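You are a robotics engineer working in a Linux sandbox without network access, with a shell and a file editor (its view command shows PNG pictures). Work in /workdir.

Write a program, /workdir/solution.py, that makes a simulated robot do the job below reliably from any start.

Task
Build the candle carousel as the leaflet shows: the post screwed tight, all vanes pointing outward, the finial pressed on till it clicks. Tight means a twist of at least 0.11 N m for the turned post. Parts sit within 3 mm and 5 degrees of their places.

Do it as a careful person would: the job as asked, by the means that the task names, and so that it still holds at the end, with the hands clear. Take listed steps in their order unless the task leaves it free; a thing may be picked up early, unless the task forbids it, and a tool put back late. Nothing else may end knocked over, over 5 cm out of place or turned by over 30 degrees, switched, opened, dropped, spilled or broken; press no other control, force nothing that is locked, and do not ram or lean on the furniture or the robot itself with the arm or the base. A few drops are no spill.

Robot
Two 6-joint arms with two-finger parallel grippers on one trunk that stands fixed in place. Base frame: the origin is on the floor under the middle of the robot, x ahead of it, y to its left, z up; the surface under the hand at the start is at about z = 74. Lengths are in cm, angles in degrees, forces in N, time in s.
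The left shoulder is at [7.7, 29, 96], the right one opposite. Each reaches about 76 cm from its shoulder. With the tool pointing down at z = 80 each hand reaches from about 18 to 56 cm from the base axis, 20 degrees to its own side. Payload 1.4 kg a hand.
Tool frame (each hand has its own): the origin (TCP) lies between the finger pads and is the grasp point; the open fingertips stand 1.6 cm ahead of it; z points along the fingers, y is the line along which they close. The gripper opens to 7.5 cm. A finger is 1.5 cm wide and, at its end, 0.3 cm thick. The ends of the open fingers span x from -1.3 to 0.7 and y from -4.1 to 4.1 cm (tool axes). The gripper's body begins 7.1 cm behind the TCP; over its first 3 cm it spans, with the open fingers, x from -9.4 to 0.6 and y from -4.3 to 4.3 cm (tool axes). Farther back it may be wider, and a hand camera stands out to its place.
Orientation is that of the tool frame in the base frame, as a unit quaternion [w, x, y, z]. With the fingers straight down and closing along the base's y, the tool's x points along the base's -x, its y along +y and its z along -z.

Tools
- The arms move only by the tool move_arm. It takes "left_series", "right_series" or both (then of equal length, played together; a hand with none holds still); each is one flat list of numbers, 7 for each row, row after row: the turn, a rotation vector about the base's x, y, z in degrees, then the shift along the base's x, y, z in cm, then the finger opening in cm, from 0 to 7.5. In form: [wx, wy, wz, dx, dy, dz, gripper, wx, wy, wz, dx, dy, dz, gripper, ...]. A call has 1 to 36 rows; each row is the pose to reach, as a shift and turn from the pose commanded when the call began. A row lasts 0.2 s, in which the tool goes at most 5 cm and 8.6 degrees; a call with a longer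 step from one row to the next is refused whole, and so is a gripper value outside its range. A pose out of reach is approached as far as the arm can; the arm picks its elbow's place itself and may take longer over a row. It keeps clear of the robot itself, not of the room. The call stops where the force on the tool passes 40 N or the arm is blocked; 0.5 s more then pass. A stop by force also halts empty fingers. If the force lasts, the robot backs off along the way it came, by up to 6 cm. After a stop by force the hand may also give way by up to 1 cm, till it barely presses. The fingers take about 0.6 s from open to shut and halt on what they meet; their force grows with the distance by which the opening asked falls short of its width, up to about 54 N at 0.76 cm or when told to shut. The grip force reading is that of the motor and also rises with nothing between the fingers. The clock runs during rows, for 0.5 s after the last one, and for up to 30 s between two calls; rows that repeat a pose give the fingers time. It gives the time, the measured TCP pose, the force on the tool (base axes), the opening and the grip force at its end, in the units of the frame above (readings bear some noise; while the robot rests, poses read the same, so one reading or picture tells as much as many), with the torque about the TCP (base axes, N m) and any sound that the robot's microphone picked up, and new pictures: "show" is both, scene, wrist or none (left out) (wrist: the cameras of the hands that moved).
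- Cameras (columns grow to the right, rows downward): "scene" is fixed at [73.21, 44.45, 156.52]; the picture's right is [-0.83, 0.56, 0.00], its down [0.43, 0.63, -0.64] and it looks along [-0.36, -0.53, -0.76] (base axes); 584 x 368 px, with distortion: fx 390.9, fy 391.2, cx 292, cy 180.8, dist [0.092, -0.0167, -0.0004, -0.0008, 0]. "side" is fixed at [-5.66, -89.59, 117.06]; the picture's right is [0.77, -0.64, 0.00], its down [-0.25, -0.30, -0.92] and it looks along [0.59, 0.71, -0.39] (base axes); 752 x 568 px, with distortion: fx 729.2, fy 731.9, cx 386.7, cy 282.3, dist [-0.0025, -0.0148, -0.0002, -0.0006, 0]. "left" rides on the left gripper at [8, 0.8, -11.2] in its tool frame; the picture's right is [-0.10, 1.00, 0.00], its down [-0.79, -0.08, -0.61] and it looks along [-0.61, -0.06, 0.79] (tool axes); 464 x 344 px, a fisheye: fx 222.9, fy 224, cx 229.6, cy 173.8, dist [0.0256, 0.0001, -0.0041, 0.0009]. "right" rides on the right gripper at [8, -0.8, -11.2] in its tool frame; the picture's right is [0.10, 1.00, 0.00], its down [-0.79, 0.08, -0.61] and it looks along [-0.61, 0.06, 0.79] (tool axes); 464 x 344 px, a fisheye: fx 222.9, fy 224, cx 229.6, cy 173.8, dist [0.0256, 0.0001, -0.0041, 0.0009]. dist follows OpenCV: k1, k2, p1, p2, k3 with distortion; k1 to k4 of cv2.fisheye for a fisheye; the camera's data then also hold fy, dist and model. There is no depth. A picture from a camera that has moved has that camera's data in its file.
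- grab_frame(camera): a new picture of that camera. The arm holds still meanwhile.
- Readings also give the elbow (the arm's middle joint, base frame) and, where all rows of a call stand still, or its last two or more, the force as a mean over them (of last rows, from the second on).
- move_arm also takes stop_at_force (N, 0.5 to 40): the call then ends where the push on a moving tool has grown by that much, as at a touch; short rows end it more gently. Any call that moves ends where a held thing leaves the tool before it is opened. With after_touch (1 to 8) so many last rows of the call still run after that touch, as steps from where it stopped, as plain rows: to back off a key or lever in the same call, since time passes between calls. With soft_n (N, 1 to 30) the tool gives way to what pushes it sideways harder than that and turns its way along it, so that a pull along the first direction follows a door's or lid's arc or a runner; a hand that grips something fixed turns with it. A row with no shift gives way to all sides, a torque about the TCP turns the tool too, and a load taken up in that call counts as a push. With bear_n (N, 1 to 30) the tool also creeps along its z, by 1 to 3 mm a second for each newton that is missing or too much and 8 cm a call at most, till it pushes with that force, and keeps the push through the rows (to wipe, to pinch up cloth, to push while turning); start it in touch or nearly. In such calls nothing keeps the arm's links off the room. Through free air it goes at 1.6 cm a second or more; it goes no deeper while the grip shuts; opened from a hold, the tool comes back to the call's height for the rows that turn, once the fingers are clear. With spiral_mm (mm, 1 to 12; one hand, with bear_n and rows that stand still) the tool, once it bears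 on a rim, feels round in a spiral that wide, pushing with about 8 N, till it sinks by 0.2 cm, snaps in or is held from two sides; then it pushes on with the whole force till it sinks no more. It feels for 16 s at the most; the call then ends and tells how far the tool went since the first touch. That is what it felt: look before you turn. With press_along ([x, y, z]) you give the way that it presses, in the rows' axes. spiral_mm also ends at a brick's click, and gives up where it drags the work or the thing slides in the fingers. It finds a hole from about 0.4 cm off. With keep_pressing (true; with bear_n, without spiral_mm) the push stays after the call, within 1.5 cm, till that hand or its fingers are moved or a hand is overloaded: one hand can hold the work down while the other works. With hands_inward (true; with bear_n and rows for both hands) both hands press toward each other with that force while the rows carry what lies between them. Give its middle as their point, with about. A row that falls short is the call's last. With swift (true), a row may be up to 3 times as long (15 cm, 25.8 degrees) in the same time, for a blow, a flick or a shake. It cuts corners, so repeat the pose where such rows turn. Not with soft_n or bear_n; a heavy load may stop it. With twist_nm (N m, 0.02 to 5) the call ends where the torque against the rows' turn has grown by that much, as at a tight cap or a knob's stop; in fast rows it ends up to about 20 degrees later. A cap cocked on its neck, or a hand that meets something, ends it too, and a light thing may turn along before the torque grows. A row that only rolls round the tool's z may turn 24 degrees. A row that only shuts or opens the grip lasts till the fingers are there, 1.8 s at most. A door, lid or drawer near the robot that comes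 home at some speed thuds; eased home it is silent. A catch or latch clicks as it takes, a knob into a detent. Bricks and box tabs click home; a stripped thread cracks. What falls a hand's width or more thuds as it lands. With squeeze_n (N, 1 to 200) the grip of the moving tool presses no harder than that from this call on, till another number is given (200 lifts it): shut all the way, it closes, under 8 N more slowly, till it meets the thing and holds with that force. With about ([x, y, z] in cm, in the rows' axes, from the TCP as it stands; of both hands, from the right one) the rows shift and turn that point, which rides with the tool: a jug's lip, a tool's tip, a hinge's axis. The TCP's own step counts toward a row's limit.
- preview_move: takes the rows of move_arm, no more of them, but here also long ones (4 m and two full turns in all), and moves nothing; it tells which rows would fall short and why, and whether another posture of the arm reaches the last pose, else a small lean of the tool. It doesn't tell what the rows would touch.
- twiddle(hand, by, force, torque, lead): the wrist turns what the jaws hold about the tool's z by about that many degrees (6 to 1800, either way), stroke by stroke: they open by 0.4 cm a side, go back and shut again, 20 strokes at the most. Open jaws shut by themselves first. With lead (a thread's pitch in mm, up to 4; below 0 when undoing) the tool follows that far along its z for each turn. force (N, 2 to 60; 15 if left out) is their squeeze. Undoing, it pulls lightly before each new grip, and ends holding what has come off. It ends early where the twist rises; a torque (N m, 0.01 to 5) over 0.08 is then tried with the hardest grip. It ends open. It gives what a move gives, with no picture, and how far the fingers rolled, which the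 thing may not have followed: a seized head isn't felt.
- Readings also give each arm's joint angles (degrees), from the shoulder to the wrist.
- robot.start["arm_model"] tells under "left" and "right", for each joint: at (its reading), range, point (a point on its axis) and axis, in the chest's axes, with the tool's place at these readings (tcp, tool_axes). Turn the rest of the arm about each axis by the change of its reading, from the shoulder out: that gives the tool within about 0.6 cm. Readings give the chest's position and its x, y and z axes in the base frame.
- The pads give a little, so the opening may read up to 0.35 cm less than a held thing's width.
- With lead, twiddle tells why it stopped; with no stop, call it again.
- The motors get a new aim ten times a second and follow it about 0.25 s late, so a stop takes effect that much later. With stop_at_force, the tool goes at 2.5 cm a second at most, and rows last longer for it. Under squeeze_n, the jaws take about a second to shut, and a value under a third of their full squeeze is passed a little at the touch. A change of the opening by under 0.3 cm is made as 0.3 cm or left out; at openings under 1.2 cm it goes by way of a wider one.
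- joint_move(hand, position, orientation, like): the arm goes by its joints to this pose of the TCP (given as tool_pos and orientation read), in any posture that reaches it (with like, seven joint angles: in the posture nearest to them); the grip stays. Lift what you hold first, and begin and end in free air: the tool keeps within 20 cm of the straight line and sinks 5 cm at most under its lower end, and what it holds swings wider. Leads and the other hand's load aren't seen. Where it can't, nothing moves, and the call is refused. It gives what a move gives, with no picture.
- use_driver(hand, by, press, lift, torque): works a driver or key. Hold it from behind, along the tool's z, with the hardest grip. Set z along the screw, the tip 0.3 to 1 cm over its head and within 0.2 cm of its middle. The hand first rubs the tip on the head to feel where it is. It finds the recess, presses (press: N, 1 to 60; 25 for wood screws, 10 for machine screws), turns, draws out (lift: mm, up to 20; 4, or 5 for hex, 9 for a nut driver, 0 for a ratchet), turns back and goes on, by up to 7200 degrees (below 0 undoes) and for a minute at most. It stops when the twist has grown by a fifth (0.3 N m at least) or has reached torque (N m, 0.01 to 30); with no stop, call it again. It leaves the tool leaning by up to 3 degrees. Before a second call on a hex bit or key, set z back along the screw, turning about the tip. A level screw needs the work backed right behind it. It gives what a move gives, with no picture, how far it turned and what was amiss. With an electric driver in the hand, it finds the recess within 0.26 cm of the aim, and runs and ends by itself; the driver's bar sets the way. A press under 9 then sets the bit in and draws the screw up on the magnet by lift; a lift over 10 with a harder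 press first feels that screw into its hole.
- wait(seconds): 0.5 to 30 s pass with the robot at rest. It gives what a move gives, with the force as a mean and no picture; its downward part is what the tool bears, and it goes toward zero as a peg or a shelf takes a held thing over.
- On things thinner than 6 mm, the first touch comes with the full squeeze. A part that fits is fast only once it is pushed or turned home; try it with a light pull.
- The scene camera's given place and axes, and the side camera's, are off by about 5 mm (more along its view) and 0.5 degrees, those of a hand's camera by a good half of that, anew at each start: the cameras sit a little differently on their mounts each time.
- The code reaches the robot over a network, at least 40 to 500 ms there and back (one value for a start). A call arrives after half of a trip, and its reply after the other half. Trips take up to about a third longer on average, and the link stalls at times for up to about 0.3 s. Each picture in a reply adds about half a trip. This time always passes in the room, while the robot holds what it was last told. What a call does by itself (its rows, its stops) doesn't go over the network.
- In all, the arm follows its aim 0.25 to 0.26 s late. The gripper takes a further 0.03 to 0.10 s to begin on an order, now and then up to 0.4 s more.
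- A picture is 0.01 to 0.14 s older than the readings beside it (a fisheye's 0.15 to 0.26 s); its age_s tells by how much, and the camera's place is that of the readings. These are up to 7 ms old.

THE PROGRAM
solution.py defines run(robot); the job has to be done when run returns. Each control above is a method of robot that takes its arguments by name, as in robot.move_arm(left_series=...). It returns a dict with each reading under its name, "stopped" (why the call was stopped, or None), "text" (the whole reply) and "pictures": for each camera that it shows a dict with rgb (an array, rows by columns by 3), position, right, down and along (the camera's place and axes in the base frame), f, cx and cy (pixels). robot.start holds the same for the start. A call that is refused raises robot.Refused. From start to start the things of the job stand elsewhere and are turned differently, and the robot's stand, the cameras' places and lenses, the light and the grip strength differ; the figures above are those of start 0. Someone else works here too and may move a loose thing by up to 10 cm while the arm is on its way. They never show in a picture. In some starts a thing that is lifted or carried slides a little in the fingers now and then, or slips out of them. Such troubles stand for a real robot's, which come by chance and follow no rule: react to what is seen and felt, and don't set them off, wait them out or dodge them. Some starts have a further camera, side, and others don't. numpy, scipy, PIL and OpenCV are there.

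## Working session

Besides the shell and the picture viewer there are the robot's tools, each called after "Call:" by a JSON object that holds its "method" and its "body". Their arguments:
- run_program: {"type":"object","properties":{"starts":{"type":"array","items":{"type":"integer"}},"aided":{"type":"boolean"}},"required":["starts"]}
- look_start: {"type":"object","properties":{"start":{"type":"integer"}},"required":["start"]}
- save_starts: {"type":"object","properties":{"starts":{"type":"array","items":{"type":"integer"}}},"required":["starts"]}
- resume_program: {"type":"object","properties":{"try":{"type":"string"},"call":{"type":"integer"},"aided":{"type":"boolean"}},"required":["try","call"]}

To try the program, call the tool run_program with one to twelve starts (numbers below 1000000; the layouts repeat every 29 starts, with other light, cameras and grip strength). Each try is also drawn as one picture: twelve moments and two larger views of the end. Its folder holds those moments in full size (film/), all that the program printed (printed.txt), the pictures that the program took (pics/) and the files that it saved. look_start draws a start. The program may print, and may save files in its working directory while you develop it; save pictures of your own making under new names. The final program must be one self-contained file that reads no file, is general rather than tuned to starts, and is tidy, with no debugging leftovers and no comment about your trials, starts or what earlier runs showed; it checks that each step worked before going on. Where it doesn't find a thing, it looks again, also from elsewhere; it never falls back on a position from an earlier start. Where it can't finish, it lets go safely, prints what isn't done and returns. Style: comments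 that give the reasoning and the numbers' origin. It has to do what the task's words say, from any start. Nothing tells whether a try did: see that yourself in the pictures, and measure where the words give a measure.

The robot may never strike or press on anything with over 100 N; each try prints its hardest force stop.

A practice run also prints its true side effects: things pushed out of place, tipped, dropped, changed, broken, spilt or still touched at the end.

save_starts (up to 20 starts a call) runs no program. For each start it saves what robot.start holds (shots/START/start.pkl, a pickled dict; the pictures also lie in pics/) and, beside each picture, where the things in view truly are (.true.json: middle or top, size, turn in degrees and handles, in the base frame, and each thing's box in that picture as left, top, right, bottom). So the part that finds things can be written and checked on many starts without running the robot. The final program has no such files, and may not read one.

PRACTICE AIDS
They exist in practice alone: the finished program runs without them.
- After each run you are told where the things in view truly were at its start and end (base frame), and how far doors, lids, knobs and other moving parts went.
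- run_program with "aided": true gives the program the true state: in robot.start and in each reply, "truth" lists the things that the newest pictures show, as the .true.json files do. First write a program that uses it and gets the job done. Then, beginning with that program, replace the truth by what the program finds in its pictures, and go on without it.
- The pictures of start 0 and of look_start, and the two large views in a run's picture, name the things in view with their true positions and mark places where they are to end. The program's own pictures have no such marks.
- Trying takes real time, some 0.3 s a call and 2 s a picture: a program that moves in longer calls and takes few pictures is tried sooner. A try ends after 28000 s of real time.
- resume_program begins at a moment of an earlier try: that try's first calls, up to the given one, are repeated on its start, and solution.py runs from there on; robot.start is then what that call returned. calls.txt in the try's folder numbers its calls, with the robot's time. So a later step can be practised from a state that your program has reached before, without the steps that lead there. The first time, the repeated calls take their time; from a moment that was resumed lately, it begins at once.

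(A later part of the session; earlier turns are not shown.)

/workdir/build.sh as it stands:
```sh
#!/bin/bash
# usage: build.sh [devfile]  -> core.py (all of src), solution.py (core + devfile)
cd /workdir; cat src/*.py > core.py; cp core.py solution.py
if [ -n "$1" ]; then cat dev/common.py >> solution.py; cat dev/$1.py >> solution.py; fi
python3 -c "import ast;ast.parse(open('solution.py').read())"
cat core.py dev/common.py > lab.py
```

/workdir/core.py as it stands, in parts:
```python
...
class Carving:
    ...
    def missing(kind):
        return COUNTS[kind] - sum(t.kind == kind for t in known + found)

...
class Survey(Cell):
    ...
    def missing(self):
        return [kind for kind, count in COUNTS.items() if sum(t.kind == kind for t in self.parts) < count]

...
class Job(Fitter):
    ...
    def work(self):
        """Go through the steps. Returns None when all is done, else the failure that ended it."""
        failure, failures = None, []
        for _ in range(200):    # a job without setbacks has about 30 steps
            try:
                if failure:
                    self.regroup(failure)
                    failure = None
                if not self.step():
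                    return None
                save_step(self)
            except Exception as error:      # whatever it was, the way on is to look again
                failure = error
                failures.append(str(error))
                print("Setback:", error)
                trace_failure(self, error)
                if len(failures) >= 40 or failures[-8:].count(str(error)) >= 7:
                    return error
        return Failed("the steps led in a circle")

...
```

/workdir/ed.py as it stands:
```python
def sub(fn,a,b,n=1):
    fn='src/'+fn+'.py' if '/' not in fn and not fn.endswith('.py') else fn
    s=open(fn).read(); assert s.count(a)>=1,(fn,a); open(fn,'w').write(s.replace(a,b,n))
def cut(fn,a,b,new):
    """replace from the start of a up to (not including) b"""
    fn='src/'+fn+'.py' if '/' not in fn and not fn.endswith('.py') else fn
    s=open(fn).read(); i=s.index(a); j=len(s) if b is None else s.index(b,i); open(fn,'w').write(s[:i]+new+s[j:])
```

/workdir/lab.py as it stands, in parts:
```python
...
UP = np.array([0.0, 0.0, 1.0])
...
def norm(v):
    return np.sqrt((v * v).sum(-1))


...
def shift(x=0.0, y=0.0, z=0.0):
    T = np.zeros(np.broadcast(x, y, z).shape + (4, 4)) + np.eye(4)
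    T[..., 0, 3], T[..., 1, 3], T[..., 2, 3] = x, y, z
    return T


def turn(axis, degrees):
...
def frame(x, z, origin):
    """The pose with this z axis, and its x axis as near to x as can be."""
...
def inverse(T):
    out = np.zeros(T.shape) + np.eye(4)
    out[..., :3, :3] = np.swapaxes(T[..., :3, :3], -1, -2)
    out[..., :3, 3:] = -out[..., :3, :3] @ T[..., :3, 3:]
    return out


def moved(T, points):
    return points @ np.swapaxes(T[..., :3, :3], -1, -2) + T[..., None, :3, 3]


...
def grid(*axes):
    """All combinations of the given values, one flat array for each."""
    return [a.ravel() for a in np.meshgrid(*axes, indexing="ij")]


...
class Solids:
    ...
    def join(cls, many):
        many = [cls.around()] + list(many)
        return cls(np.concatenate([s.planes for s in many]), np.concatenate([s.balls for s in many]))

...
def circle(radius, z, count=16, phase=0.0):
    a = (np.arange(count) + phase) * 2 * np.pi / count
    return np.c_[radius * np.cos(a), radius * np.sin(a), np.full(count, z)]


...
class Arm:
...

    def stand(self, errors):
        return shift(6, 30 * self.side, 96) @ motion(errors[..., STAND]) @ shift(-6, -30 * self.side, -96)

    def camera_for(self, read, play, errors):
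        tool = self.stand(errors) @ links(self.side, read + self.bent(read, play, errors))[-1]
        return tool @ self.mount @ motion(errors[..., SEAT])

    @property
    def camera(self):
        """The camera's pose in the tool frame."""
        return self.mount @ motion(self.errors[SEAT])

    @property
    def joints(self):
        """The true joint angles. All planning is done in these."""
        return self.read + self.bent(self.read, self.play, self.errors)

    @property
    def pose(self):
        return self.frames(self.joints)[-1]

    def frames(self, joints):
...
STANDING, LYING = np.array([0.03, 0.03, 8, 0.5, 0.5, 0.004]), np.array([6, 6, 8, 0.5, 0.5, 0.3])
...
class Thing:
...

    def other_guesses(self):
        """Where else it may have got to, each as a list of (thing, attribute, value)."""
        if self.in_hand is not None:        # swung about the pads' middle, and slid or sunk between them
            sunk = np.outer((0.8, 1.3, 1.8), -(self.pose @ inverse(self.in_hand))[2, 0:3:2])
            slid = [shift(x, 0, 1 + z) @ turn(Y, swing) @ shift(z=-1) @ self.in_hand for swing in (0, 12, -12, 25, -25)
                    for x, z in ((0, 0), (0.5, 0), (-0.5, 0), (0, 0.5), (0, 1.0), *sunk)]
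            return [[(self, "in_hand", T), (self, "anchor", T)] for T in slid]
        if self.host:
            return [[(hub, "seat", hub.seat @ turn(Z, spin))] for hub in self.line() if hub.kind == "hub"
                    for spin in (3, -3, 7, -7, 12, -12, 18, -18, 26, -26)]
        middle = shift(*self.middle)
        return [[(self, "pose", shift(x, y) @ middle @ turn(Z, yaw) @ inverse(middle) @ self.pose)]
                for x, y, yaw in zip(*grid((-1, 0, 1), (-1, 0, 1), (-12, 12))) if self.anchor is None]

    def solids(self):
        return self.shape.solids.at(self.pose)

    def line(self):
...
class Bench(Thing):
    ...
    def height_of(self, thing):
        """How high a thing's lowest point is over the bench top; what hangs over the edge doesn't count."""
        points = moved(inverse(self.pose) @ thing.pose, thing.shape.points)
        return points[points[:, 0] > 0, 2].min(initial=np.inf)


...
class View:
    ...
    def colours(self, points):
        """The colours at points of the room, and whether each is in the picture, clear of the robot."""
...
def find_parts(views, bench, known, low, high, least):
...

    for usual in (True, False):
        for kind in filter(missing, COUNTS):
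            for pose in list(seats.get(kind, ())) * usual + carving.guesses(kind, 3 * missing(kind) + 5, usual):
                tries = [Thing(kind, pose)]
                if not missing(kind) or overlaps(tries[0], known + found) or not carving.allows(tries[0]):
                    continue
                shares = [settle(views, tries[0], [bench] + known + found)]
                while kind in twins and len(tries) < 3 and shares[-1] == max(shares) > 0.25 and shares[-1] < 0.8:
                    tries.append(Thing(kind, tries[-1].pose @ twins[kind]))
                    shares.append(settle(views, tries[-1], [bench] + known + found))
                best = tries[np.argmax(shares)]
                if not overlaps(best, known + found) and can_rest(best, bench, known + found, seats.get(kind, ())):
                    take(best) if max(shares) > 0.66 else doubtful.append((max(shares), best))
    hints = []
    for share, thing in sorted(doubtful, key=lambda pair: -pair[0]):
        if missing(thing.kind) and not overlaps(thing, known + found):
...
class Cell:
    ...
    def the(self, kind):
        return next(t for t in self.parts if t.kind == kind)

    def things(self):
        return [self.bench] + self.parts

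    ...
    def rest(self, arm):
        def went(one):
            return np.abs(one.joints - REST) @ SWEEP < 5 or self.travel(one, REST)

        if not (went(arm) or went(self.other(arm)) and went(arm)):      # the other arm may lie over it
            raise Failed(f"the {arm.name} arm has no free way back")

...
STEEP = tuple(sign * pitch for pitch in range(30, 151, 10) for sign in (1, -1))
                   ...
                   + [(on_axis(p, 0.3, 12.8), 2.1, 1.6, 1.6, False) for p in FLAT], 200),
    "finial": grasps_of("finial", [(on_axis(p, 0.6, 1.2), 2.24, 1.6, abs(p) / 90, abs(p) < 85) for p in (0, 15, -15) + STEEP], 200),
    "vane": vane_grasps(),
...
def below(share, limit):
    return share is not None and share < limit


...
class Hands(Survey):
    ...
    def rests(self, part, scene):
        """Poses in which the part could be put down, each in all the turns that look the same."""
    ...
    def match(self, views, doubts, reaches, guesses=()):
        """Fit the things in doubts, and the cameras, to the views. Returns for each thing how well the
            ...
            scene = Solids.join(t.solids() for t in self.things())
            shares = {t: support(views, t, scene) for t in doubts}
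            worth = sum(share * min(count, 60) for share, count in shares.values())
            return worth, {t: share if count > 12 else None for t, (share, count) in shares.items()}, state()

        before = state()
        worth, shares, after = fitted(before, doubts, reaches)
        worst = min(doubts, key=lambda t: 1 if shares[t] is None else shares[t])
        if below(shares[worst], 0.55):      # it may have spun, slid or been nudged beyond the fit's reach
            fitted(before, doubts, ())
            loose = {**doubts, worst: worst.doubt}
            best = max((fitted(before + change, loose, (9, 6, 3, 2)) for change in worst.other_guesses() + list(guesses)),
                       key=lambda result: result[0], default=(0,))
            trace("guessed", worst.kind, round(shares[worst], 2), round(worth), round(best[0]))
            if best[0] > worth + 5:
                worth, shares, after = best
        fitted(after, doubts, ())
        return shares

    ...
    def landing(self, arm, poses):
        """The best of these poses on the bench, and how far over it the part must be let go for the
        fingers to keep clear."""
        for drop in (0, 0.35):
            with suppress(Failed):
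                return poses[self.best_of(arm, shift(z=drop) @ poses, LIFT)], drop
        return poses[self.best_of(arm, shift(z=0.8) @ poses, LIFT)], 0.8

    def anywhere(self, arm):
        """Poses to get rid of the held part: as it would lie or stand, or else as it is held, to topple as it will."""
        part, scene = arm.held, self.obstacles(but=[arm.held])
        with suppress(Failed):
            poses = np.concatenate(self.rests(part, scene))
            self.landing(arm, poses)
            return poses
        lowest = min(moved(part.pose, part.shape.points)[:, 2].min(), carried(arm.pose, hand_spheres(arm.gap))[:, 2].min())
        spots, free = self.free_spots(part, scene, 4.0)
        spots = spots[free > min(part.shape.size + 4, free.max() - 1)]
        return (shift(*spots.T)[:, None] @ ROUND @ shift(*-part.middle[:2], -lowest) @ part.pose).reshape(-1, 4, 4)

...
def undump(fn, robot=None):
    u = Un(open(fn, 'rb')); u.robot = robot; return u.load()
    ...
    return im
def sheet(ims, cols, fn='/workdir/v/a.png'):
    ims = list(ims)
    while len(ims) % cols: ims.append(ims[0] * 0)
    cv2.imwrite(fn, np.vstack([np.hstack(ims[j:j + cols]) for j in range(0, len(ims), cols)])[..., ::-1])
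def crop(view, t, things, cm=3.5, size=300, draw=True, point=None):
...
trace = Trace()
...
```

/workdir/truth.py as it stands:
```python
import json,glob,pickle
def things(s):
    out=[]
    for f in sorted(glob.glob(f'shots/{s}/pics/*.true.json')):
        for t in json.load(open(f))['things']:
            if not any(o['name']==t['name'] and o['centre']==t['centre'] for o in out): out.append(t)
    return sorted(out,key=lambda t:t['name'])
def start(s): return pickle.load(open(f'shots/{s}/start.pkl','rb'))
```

```bash
cd /workdir && cat > /tmp/e.py <<'EOF'
import sys; sys.path.insert(0,'/workdir')
from ed import *
sub('40_shapes','''    def other_guesses(self):
''','''    @property
    def rocks(self):
        """Whether it is the finial on its side, which lies steady on either of two bands of its bulb."""
        return self.kind == "finial" and self.in_hand is None and self.tilt > 80

    def other_guesses(self):
''')
sub('40_shapes','''        middle = shift(*self.middle)
        return [[(self, "pose", shift(x, y) @ middle @ turn(Z, yaw) @ inverse(middle) @ self.pose)]
                for x, y, yaw in zip(*grid((-1, 0, 1), (-1, 0, 1), (-12, 12))) if self.anchor is None]
''','''        middle = shift(*self.middle)
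        moves = [shift(x, y) @ middle @ turn(Z, yaw) @ inverse(middle) for x, y, yaw in product((-1, 0, 1), (-1, 0, 1), (-12, 12))]
        if self.rocks:      # by 13 degrees, over the ridge between the bands
            ridge = frame(self.pose[:3, 2], UP, self.pose[:3, 3] + 2.05 * self.pose[:3, 2] - 1.07 * UP)
            moves += [ridge @ turn(Y, rock) @ inverse(ridge) for rock in (13, -13)]
        return [[(self, "pose", move @ self.pose)] for move in moves if self.anchor is None]
''')
sub('80_hands','''        if below(shares[worst], 0.55):      # it may have spun, slid or been nudged beyond the fit's reach
''','''        if below(shares[worst], 0.8 if worst.rocks else 0.55):      # it may have moved beyond the fit's reach
''')
sub('80_hands','''            if best[0] > worth + 5:
''','''            # A held part would also gain by merely showing more of itself from behind the fingers.
            if best[0] > worth + 5 and (worst.in_hand is None or not below(best[1][worst], shares[worst] + 0.08)):
''')
sub('80_hands','''        with suppress(Failed):
            poses = np.concatenate(self.rests(part, scene))
            self.landing(arm, poses)
            return poses
''','''        for upright in (True, False)[part.kind == "vane":]:
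            with suppress(Failed):
                poses = np.concatenate([rest for rest in self.rests(part, scene) if rest[0, 2, 2] > 0.99 or not upright])
                self.landing(arm, poses)
                return poses
''')
sub('80_hands','''as it would lie or stand, or else''','''as it would stand or lie, or else''')
sub('75_grasps','abs(p) / 90, abs(p) < 85)','abs(p) / 90, abs(p) < 75)')
sub('55_search','shares[-1] < 0.8:','shares[-1] < 0.9:')
EOF
python3 /tmp/e.py && ./build.sh full && grep -n "def frame" -A8 src/10_geometry.py; cat > t95.py <<'EOF'
from lab import *
import lab; lab.trace.__class__.__call__=lambda *a:None
for n in (625,902,925,949,1000,1025):
    c=undump(f'runs/040_start59/s{n}.pkl'); f=c.the('finial'); p0=f.pose; out=[f'{f.tilt:.0f}']
    for d in (STANDING*(30,30,1,1,1,5),LYING/2,LYING/4):
        f.pose=p0; sh=c.match(c.views[-1:],{f:d},(7,5,3,2)); out.append(f'{f.tilt:.0f} low {c.bench.height_of(f):.2f} s {sh[f]:.2f}')
    print(n,' | '.join(out))
c=undump('runs/040_start70/f926.pkl')
EOF
OMP_NUM_THREADS=1 python3 t95.py; cat t61.py
```

```text
54:def frame(x, z, origin):
55-    """The pose with this z axis, and its x axis as near to x as can be."""
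56-    z = unit(z)
57-    y = unit(np.cross(z, x))
58-    T = shift(*np.moveaxis(origin + 0 * y, -1, 0))
59-    T[..., :3, 0], T[..., :3, 1], T[..., :3, 2] = np.cross(y, z), y, z
60-    return T
61-
62-
625 101 | 101 low 0.00 s 0.85 | 106 low -0.16 s 0.91 | 101 low -0.04 s 0.86
902 101 | 115 low 0.19 s 0.92 | 114 low 0.18 s 0.92 | 115 low 0.18 s 0.92
925 101 | 115 low 0.17 s 0.92 | 115 low 0.17 s 0.92 | 115 low 0.16 s 0.92
949 101 | 115 low 0.19 s 0.91 | 115 low 0.18 s 0.91 | 115 low 0.22 s 0.92
1000 101 | 114 low 0.13 s 0.90 | 114 low 0.13 s 0.90 | 114 low 0.14 s 0.90
1025 101 | 115 low 0.19 s 0.88 | 115 low 0.19 s 0.88 | 115 low 0.19 s 0.88
from t10 import *
import lab; lab.trace.__class__.__call__=lambda *a:None
# dry run of the plans: choose() for every part, teleporting
for s in map(int,sys.argv[1:]):
    fn=f'v/det{s}.pkl'
    c=undump(fn if os.path.exists(fn) and os.path.getmtime(fn)>time.time()-86400 and True else sorted(glob.glob(f'runs/*_start{s}/survey.pkl'))[-1]); c.__class__=Job; t0=time.time()
    for a in c.arms: a.fix=np.eye(4); a.lead=np.array([-FRICTION,FRICTION])
    for t in c.parts: t.tries=0
    c.clutter=Solids.around(); c.choose_site(); out=[]
    def plan(part,seats,rise,clear=False):
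        txt=part.kind[:3]
        for _ in range(5):
            try: (arm,g,tw,slew),rest=c.choose(part,seats,rise,clear)
            except Blocked: c.current=part; dump(c,f'v/blk{s}{part.kind}.pkl'); return txt+f' BLOCKED{np.round(part.middle[:2])}'
            txt+=arm.name[0].upper()+(f'({slew})' if slew else '')
            if rest is None: return txt
            part.pose=rest[0]; part.anchor=None
            if clear: return txt+'~'
        return txt+' LOOP'
    for t in c.parts:
        if t.kind!='base' and norm((moved(t.pose,t.shape.marks)-c.site)[:,:2]).min()<12: out.append(plan(t,c.seats_at_site(t.kind),LIFT,True))
    b=c.the('base'); out.append(plan(b,c.seats_at_site('base'),LIFT)); b.pose=shift(*c.site)@turn(Z,c.random.uniform(0,90))
    for kind in ORDER:
        if kind=='vane':
            for _ in range(8):
                h=c.hemmed_in()
                if not h: break
                out.append('HEM'+plan(h[0],c.seats_at_site(h[0].kind),LIFT,True)); h[0].tries+='BLOCK' in out[-1]
        for t in sorted([t for t in c.parts if t.kind==kind],key=lambda t:-t.middle[2]):
            pl=c.places(kind) if kind=='post' or c.the('post').host else []
            if not pl: continue
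            poses=np.array([h.pose@x for h,x in pl]) if kind!='vane' else c.the('hub').pose@ROUND@HUB_HOLES[0]
            out.append(plan(t,poses,ENTRY[kind]+HOVER)); t.host,t.seat=pl[0]; t.anchor=None; carry_along(c.parts)
    print(s,np.round(c.site[:2]),round(time.time()-t0),' '.join(out),flush=True)
```

```bash
cd /workdir && export OMP_NUM_THREADS=1 && (timeout 560 python3 t10.py $(seq 0 2 28) > /tmp/a 2>&1 & timeout 560 python3 t10.py $(seq 1 2 27) > /tmp/b 2>&1; wait; cat /tmp/a /tmp/b | cut -c1-220)
```

```text
0 18 t 29 bas0.00 hub0.00 tap0.00 tap0.00 tap0.00 tap0.00 soc0.00 soc0.00 fin0.00t102 van0.00 van0.00 van0.00 van0.00 van0.00 van0.00 soc0.00 pos0.00t95 soc0.00 
2 18 t 35 bas0.00 tap0.00 tap0.00 tap0.00 tap0.00 soc0.00 soc0.00 fin0.00t102 van0.00 van0.00 van0.00 van0.00 van0.00 soc0.00 hub0.00 pos0.00t89 soc0.00 van0.00 
4 18 t 25 bas0.00 hub0.00 tap0.00 tap0.00 tap0.00 tap0.00 soc0.00 fin0.00t98 van0.00 van0.00 van0.00 van0.00 van0.00 soc0.00 soc0.00 pos0.00t88 van0.00 soc0.00 
6 18 t 14 bas0.00 hub0.00 pos0.00t94 tap0.00 tap0.00 tap0.00 tap0.00 soc0.00 soc0.00 van0.00 van0.00 van0.00 van0.00 van0.00 van0.00 fin0.00t101 soc0.00 soc0.00 
8 18 t 20 bas0.00 hub0.00 pos0.00t94 tap0.00 tap0.00 tap0.00 tap0.00 soc0.00 soc0.00 fin0.00t103 van0.00 van0.00 van0.00 van0.00 van0.00 van0.00 soc0.00 soc0.00 
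10 18 t 39 bas0.00 hub0.00 pos0.00t95 tap0.00 tap0.00 tap0.00 tap0.00 soc0.00 soc0.00 fin0.00t100 van0.00 van0.00 van0.00 van0.00 van0.00 van0.00 soc0.00 soc0.00 
Traceback (most recent call last):
  File "/workdir/t10.py", line 21, in <module>
    c=undump(sorted(glob.glob(f'runs/*_start{s}/survey.pkl'))[-1]); t0=time.time(); b=c.bench.pose[:2,3]
                                                                                      ^^^^^^^^^^^^
AttributeError: 'NoneType' object has no attribute 'pose'
1 18 t 13 bas0.00 hub0.00 pos0.00t95 tap0.00 tap0.00 tap0.00 tap0.00 soc0.00 soc0.00 fin0.00t100 van0.00 van0.00 van0.00 van0.00 van0.00 van0.00 soc0.00 soc0.00!d0.1t0/6 
3 18 t 32 bas0.00 hub0.00 tap0.00 tap0.00 tap0.00 tap0.00 soc0.00 soc0.00 soc0.00 fin0.00t102 van0.00 van0.00 van0.00 van0.00 van0.00 soc0.00 pos0.00t95 van0.00!d1.6t82/82 MISSING wooden vane[44.6, -57.9, 75.3] 
5 18 t 18 bas0.00 hub0.00 pos0.00t95 tap0.00 tap0.00 tap0.00 tap0.00 soc0.00 soc0.00 soc0.00 fin0.00t103 van0.00 van0.00 van0.00 van0.00 soc0.00 van0.00 van0.00 
7 18 t 18 bas0.00 hub0.00 tap0.00 tap0.00 tap0.00 tap0.00 soc0.00 van0.00 van0.00 van0.00 van0.00 van0.00 soc0.00 pos0.00t95 soc0.00 van0.00 soc0.00 fin0.00t113 
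9 18 t 12 bas0.00 hub0.00 pos0.00t95 tap0.00 tap0.00 tap0.00 tap0.00 soc0.00 soc0.00 soc0.00 fin0.00t100 van0.00 van0.00 van0.00 van0.00 van0.00 van0.00 soc0.00 
11 18 t 36 bas0.00 hub0.00 tap0.00 tap0.00 tap0.00 tap0.00 van0.00 van0.00 van0.00 soc0.00 van0.00 soc0.00 pos0.00t86 soc0.00 soc0.00 fin0.00t99 van0.00 van0.00 
13 18 t 45 bas0.00 hub0.00 tap0.00 tap0.00 tap0.00 tap0.00 soc0.00 fin0.00t99 van0.00 van0.00 van0.00 van0.00 pos0.00t95 soc0.00 soc0.00 van0.00 soc0.00 van0.00 
15 18 t 21 bas0.00 hub0.00 tap0.00 tap0.00 tap0.00 tap0.00 soc0.00 fin0.00t100 van0.00 van0.00 van0.00 van0.00 van0.00 soc0.00 soc0.00 van0.00 soc0.00 pos0.00t95 
Traceback (most recent call last):
  File "/workdir/t10.py", line 21, in <module>
    c=undump(sorted(glob.glob(f'runs/*_start{s}/survey.pkl'))[-1]); t0=time.time(); b=c.bench.pose[:2,3]
                                                                                      ^^^^^^^^^^^^
AttributeError: 'NoneType' object has no attribute 'pose'
```

```bash
cd /workdir && export OMP_NUM_THREADS=1 && (timeout 900 python3 t10.py 14 16 18 19 20 21 22 23 24 25 26 27 28 > /tmp/a 2>&1 &) ; ls runs/040_start68/*.pkl | xargs -n1 basename | tr '\n' ' '; grep -n "found\|FAIL\|Setback" runs/040_start68/trace.txt | sed -n 1,30p | cut -c1-200; cat dev/common.py | head -80
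```

```text
end.pkl f1205.pkl f129.pkl f1374.pkl f1604.pkl f1834.pkl f2081.pkl f2087.pkl f2315.pkl f2549.pkl f2779.pkl f3019.pkl f504.pkl f602.pkl f637.pkl f695.pkl f710.pkl f797.pkl f86.pkl f866.pkl f979.pkl s100.pkl s1090.pkl s119.pkl s1326.pkl s138.pkl s147.pkl s1490.pkl s1720.pkl s1966.pkl s213.pkl s2202.pkl s2437.pkl s2664.pkl s2906.pkl s303.pkl s309.pkl s340.pkl s378.pkl s410.pkl s458.pkl s47.pkl s585.pkl s612.pkl s646.pkl s654.pkl s68.pkl s704.pkl s719.pkl s727.pkl s794.pkl s813.pkl s86.pkl s863.pkl 1:[47 244s] found 14 [('base', ([49.1, -3. , 75.5]), 0), ('hub', ([ 63.5, -54.4,  76.4]), 0), ('taper', ([55.2, 11.7, 78. ]), 0)] missing ['socket', 'finial', 'vane'] [[39.0, -39.0, 75.0], [39.0, -39.
2:[47 288s] found 4 [('finial', ([ 39.4, -38.6,  75.1]), 103), ('vane', ([ 40.1, -50.2,  75.3]), 83), ('vane', ([ 50.1, -58.8,  75. ]), 82)] missing [] []
25:[86 389s] FAILURE Blocked('no way was found to take the post') choose < fetch < fit < step < work
44:[129 480s] FAILURE Failed("the post can't be brought to its place as it is held") best_of < landing < put_down < fetch < fit < step < work
246:[504 1286s] FAILURE Lost('the taper is not where it was') expect < leave < fit < step < work
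254:[533 1347s] found 0 [] missing ['taper'] [[59.0, -30.0, 75.0], [59.0, -30.0, 75.0], [61.0, -25.0, 75.0]]
255:[533 1350s] found 0 [] missing ['taper'] [[50.0, -5.0, 75.0], [59.0, -30.0, 75.0], [59.0, -30.0, 75.0]]
256:[533 1353s] found 0 [] missing ['taper'] [[50.0, -5.0, 75.0], [59.0, -30.0, 75.0], [59.0, -30.0, 75.0]]
257:[561 1407s] found 0 [] missing ['taper'] [[69.0, -55.0, 75.0], [69.0, -55.0, 75.0], [62.0, -28.0, 75.0]]
258:[561 1413s] found 0 [] missing ['taper'] [[54.0, 30.0, 77.0], [69.0, -55.0, 75.0], [49.0, -4.0, 75.0]]
259:[561 1419s] found 0 [] missing ['taper'] [[69.0, -55.0, 75.0], [68.0, -54.0, 75.0], [50.0, -5.0, 75.0]]
260:[569 1443s] found 0 [] missing ['taper'] [[74.0, -52.0, 75.0], [74.0, -52.0, 75.0], [74.0, -51.0, 75.0]]
261:[569 1444s] found 0 [] missing ['taper'] [[74.0, -52.0, 75.0], [74.0, -52.0, 75.0], [74.0, -51.0, 75.0]]
262:[569 1445s] found 0 [] missing ['taper'] [[74.0, -52.0, 75.0], [74.0, -52.0, 75.0], [74.0, -51.0, 75.0]]
263:[585 1474s] found 1 [('taper', ([39.7, 11.4, 76.4]), 123)] missing [] []
276:[602 1513s] FAILURE Failed("the left arm can't reach that far") glide < line_up < enter < fit < step < work
297:[637 1626s] FAILURE Lost('the taper is not where it was') expect < measure < enter < fit < step < work
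337:[695 1793s] FAILURE Failed("the left arm can't reach that far") glide < line_up < enter < fit < step < work
344:[710 1839s] FAILURE Failed("the left arm can't reach that far") glide < line_up < enter < fit < step < work
397:[797 2106s] FAILURE Lost('the taper is not where it was') expect < pick < fetch < fit < step < work
398:[813 2136s] found 1 [('taper', ([44.1,  3.5, 74.7]), 91)] missing [] []
431:[866 2245s] FAILURE Lost('the taper is not where it was') expect < pick < fetch < fit < step < work
432:[883 2276s] found 0 [] missing ['taper'] [[53.0, -10.0, 75.0], [53.0, -10.0, 75.0], [52.0, -11.0, 75.0]]
433:[883 2278s] found 0 [] missing ['taper'] [[53.0, -10.0, 75.0], [53.0, -10.0, 75.0], [53.0, -10.0, 75.0]]
434:[883 2280s] found 0 [] missing ['taper'] [[55.0, 24.0, 78.0], [53.0, -10.0, 75.0], [53.0, -10.0, 75.0]]
435:[911 2334s] found 0 [] missing ['taper'] [[68.0, -54.0, 75.0], [74.0, -52.0, 75.0], [59.0, -25.0, 75.0]]
436:[911 2341s] found 0 [] missing ['taper'] [[68.0, -54.0, 75.0], [59.0, -25.0, 75.0], [74.0, -52.0, 75.0]]
437:[911 2348s] found 0 [] missing ['taper'] [[68.0, -54.0, 75.0], [74.0, -52.0, 75.0], [59.0, -25.0, 75.0]]
438:[919 2372s] found 0 [] missing ['taper'] [[74.0, -52.0, 75.0], [74.0, -52.0, 75.0], [74.0, -51.0, 75.0]]
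439:[919 2373s] found 0 [] missing ['taper'] [[74.0, -52.0, 75.0], [74.0, -52.0, 75.0], [74.0, -51.0, 75.0]]


import pickle, time, sys, os
np.set_printoptions(precision=2, suppress=True, linewidth=170)
class Tap:
    def __init__(s, robot): s.r, s.start, s.n, s.Refused, s.log, s.truth = robot, robot.start, 0, robot.Refused, [], robot.start.get('truth')
    def __getattr__(s, k):
        f = getattr(s.r, k)
        def g(**kw):
            r = f(**kw); s.n += 1; s.truth = r.get('truth') or s.truth
            s.log.append((s.n, k, kw, {a: b for a, b in r.items() if a not in ('pictures', 'truth')}))
            return r
        return g
class Pk(pickle.Pickler):
    def persistent_id(s, o):
        if isinstance(o, Tap): return 'robot'
        if isinstance(o, Shape): return 'S' + [k for k, v in SHAPES.items() if v is o][0]
        if isinstance(o, type) and o.__name__ in ('Arm', 'View', 'Thing', 'Bench', 'Solids', 'Survey', 'Job', 'Hands', 'Fitter', 'Cell', 'Grasps') : return 'C' + o.__name__
class Un(pickle.Unpickler):
    robot = None
    def persistent_load(s, k): return s.robot if k == 'robot' else SHAPES[k[1:]] if k[0] == 'S' else globals()[k[1:]]
def dump(o, fn):
    with open(fn, 'wb') as f: Pk(f).dump(o)
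def undump(fn, robot=None):
    u = Un(open(fn, 'rb')); u.robot = robot; return u.load()
def overlay(view, things, z=2, col=(0, 255, 0)):
    im = cv2.resize(view.image, None, fx=z, fy=z, interpolation=cv2.INTER_CUBIC); im = (255 * (im / 255.) ** .8).astype(np.uint8)
    scene = Solids.join(t.solids() for t in things)
    for t in things:
        for p in view.outline(t, scene)[1]: cv2.circle(im, (int((p[0] + .5) * z * 16 - 8), int((p[1] + .5) * z * 16 - 8)), 14, col, -1, cv2.LINE_AA, 4)
    return im
def sheet(ims, cols, fn='/workdir/v/a.png'):
    ims = list(ims)
    while len(ims) % cols: ims.append(ims[0] * 0)
    cv2.imwrite(fn, np.vstack([np.hstack(ims[j:j + cols]) for j in range(0, len(ims), cols)])[..., ::-1])
def crop(view, t, things, cm=3.5, size=300, draw=True, point=None):
    P = moved(inverse(view.pose), (t.middle if point is None else point)[None]); u, v = view.project(P)[0]; h = cm * view.focal[0] / norm(P[0]); z = size / (2 * h)
    M = np.array([[z, 0, size / 2 - z * u], [0, z, size / 2 - z * v]]); im = cv2.warpAffine(view.image, M, (size, size), flags=cv2.INTER_CUBIC)
    im = (255 * (im / 255.) ** .75).astype(np.uint8); scene = Solids.join(o.solids() for o in things)
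    for o in (things if draw == 'all' else [t] if draw else []):
        for p in view.outline(o, scene)[1]:
            q = M @ np.r_[p, 1]
            if 0 <= q[0] < size and 0 <= q[1] < size: cv2.circle(im, (int(q[0] * 16), int(q[1] * 16)), 18, (0, 255, 0), -1, cv2.LINE_AA, 4)
    return im

T0 = time.time()
class Trace:
    robot = None; f = None
    def __call__(s, *a):
        line = ' '.join(str(x) for x in a).replace('array', '').replace('np.float64', '')
        if s.robot is None: return print(line)
        s.f = s.f or open('trace.txt', 'w')
        s.f.write(f'[{s.robot.n} {time.time() - T0:.0f}s] {line}\n'); s.f.flush()
trace = Trace()
View.fix = np.eye(4)

def save(c, name):
    c.calls = c.robot.n; c.log = c.robot.log; dump(c, name + '.pkl'); trace('SAVED', name, c.calls)
def resume(robot, fn):
    robot = Tap(robot); trace.robot = robot; c = undump('/workdir/runs/' + fn + '.pkl', robot); robot.n = c.calls; c.note(robot.start); return c
def said(r, *skip):
    known = ('time', 'left_', 'right_', 'chest', 'left joints', 'right joints', 'taken', 'stops so far')
    return ' | '.join(l for l in r['text'].split('\n') if not l.startswith(known) and 'truth' not in l[:8])[:400]
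SHOTS = []; DUMP = False
def shot(c, t, cm=3.0, point=None):
    for v in c.views: SHOTS.append(crop(v, t, c.things(), cm, 260, 'all', point))
    os.makedirs('shots', exist_ok=True); sheet(SHOTS[-len(c.views):], len(c.views), 'shots/%d.jpg' % c.robot.n); del SHOTS[:]
    if DUMP:
        r = c.robot; log = getattr(c, 'log', None); c.log = None; os.makedirs('m', exist_ok=True); dump(c, 'm/%d.pkl' % r.n); c.log = log
Arm.strain = np.zeros(6)
Thing.host = Thing.seat = None
def probe(c,part,host,seats,entry,tip,pushes,deeper=0.,dip=.5):
    arm=c.fetch(part,host.pose@seats,entry+1.3); save(c,'got')
    seat,eyes=c.present(arm,host,seats,entry,tip)
    def state(tag,r):
        trace(tag,numbers(inverse(host.pose@seat)@part.pose),r[arm.name+'_ft_force'],arm.gap,said(r))
    at=lambda h: host.pose@seat@shift(z=h)@inverse(part.in_hand)
    for attempt in range(4):
        r=c.glide(arm,at(entry-dip),0.15,learn=False); state('dip',r)
        c.expect(eyes,{t:t.doubt/4 for t in [part]+host.line()},(5,3,2,2)); state('seen',r); shot(c,part,3,moved(part.pose,tip[None])[0])
```

```bash
cd /workdir && export OMP_NUM_THREADS=1 && cat > t102.py <<'EOF'
from lab import *
ims=[]
for fn in ('040_start68/f979','040_start68/s1090','040_start66/end','040_start72/end'):
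    c=undump(f'runs/{fn}.pkl'); b=c.the('base')
    vs=sorted(c.views,key=lambda v:-v.colours(moved(b.pose,circle(7,1.7,12)))[1].sum()/norm(v.pose[:3,3]-b.middle))[:2]
    print(fn,len(c.views))
    for v in vs: ims.append(crop(v,b,c.things(),13,380,False))
sheet(ims,4)
EOF
python3 t102.py
```

```text
040_start68/f979 6
040_start68/s1090 2
040_start66/end 6
040_start72/end 6
```

View /workdir/v/a.png

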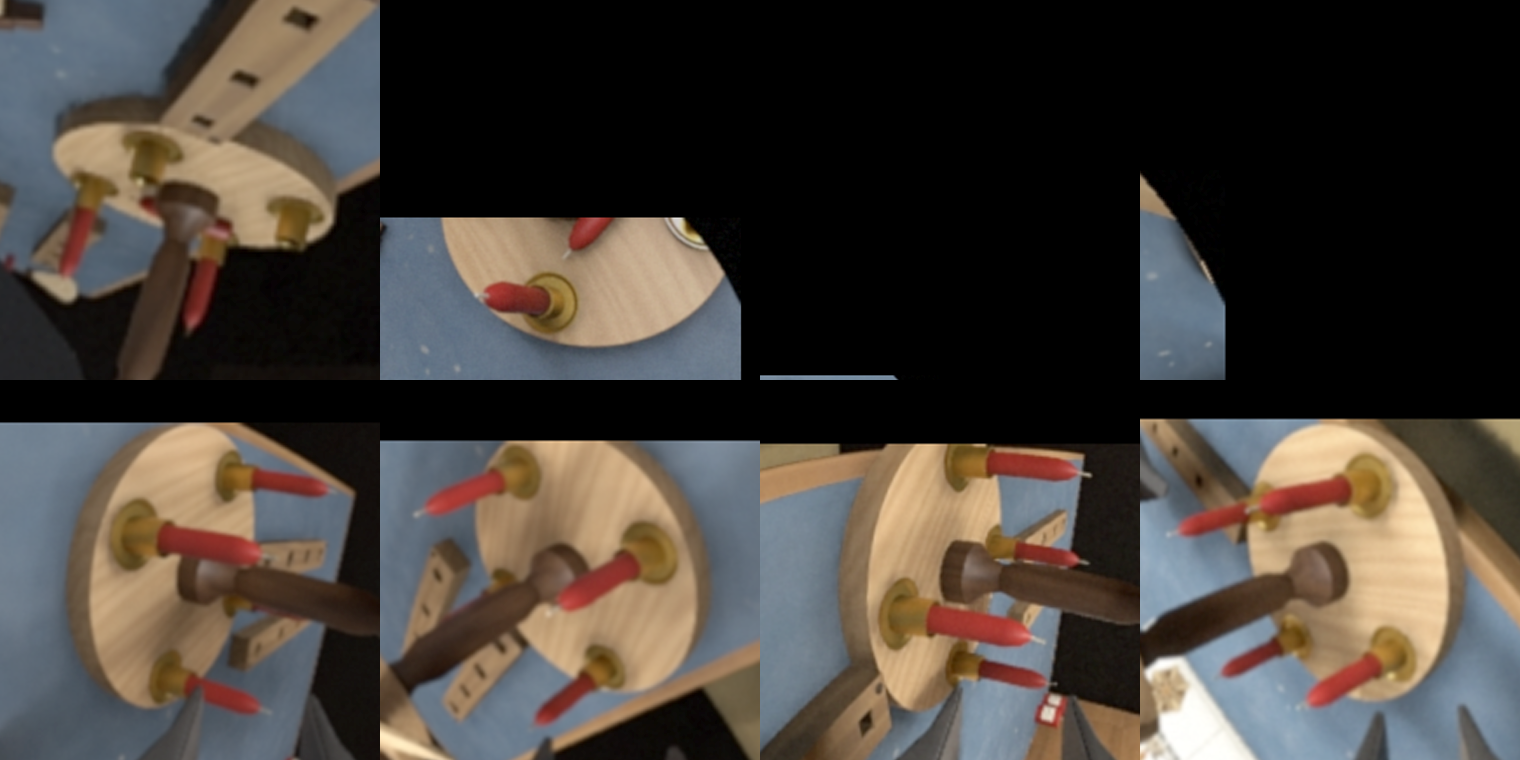

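```bash
cd /workdir && cat > /tmp/e.py <<'EOF'
import sys; sys.path.insert(0,'/workdir')
from ed import *
sub('90_job','''failures[-8:].count(str(error)) >= 7:''','''failures[-8:].count(str(error)) >= (4 if self.missing() else 7):''')
EOF
python3 /tmp/e.py && ./build.sh full && cp -r src v/src041; sleep 200; cut -c1-200 /tmp/a | sed 's/[a-z]*0\.00 //g'; export OMP_NUM_THREADS=1; timeout 350 python3 t61.py 1 7 4 8 | cut -c1-250
```

```text
Traceback (most recent call last):
  File "/workdir/t10.py", line 21, in <module>
    c=undump(sorted(glob.glob(f'runs/*_start{s}/survey.pkl'))[-1]); t0=time.time(); b=c.bench.pose[:2,3]
                                                                                      ^^^^^^^^^^^^
AttributeError: 'NoneType' object has no attribute 'pose'
1 [37.  1.] 39 posL~ socL~ finL~ vanR~ vanL~ basL posLR socL socL socL socL tapL tapL tapL tapL hubR vanR vanRR vanR vanR vanL vanR finLL
7 [38. -6.] 37 vanR~ vanL~ socR~ basR posLRR socL socL socR socL tapL tapR tapL tapL hubR vanRR vanR vanRR vanR vanL vanRR finRR
4 [40.  6.] 26 vanR~ posL~ basL posL socL socL socL socLR tapL tapL tapL tapL hubR vanL vanRR vanRR vanRR vanRR vanR finRR
8 [42.  8.] 26 hubR~ socL~ vanR~ basL posLL socL socL socL socL tapL tapL tapL tapL hubR vanR vanR vanLL vanR vanR(-15)R vanRR finRR
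```

```bash
cd /workdir && for d in runs/039_* runs/040_*; do echo -n "$(basename $d): "; grep -h "pick finial\|put finial" $d/trace.txt | head -6 | sed -E 's/^\[[0-9]+ [0-9]+s\] //; s/finial //; s/\[[^]]*\]//' | tr '\n' ';'; echo; done; python3 -c "
from lab import *
print(list(enumerate((0,15,-15)+STEEP)))"
```

```text
039_start34: pick right 20 0  7;put  101 0;pick right 12 0  40;pick right 14 0  32;
039_start35: pick right 22 0  18;put  101 0;pick right 12 0  32;
039_start36: pick right 23 0  31;put  101 0;pick right 12 0  31;
039_start38: pick right 18 0  1;put  101 0;pick right 12 0  31;
039_start39: pick right 14 0  22;
039_start41: 
039_start44: pick right 14 0  19;put  101 0;pick right 14 0  22;
039_start45: pick right 14 0  20;put  101 0;pick right 12 0  32;
039_start48: pick right 11 0  30;put  101 0;pick right 12 0  31;
039_start53: pick right 11 -15  78;pick right 18 0  15;put  101 0.35;pick right 12 0  32;
039_start56: pick right 18 0  1;put  101 0;pick right 12 0  33;
039_start57: pick right 12 0  28;
040_start58: pick right 14 0  22;
040_start59: pick right 17 0  1;put  101 0;pick right 14 0  21;put  101 0;pick right 14 0  21;put  101 0;
040_start60: pick right 16 0  11;put  101 0;pick right 12 0  32;
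040_start61: pick right 9 0  41;put  101 0;pick right 12 0  31;
040_start62: pick right 18 0  2;put  101 0;pick right 12 0  31;
040_start66: pick right 22 0  17;put  101 0;pick right 12 0  32;
040_start68: 
040_start69: pick right 18 0  1;put  101 0;pick right 12 0  32;
040_start70: 
040_start71: pick right 13 0  21;put  101 0;pick right 12 0  31;
040_start72: pick right 9 0  41;put  101 0;pick right 12 0  31;
040_start75: pick right 10 0  40;
[(0, 0), (1, 15), (2, -15), (3, 30), (4, -30), (5, 40), (6, -40), (7, 50), (8, -50), (9, 60), (10, -60), (11, 70), (12, -70), (13, 80), (14, -80), (15, 90), (16, -90), (17, 100), (18, -100), (19, 110), (20, -110), (21, 120), (22, -120), (23, 130), (24, -130), (25, 140), (26, -140), (27, 150), (28, -150)]
```

```bash
cd /workdir && ./build.sh full && ls runs | tail -2 && diff -rq src v/src041
```

```text
040_start72
040_start75
```

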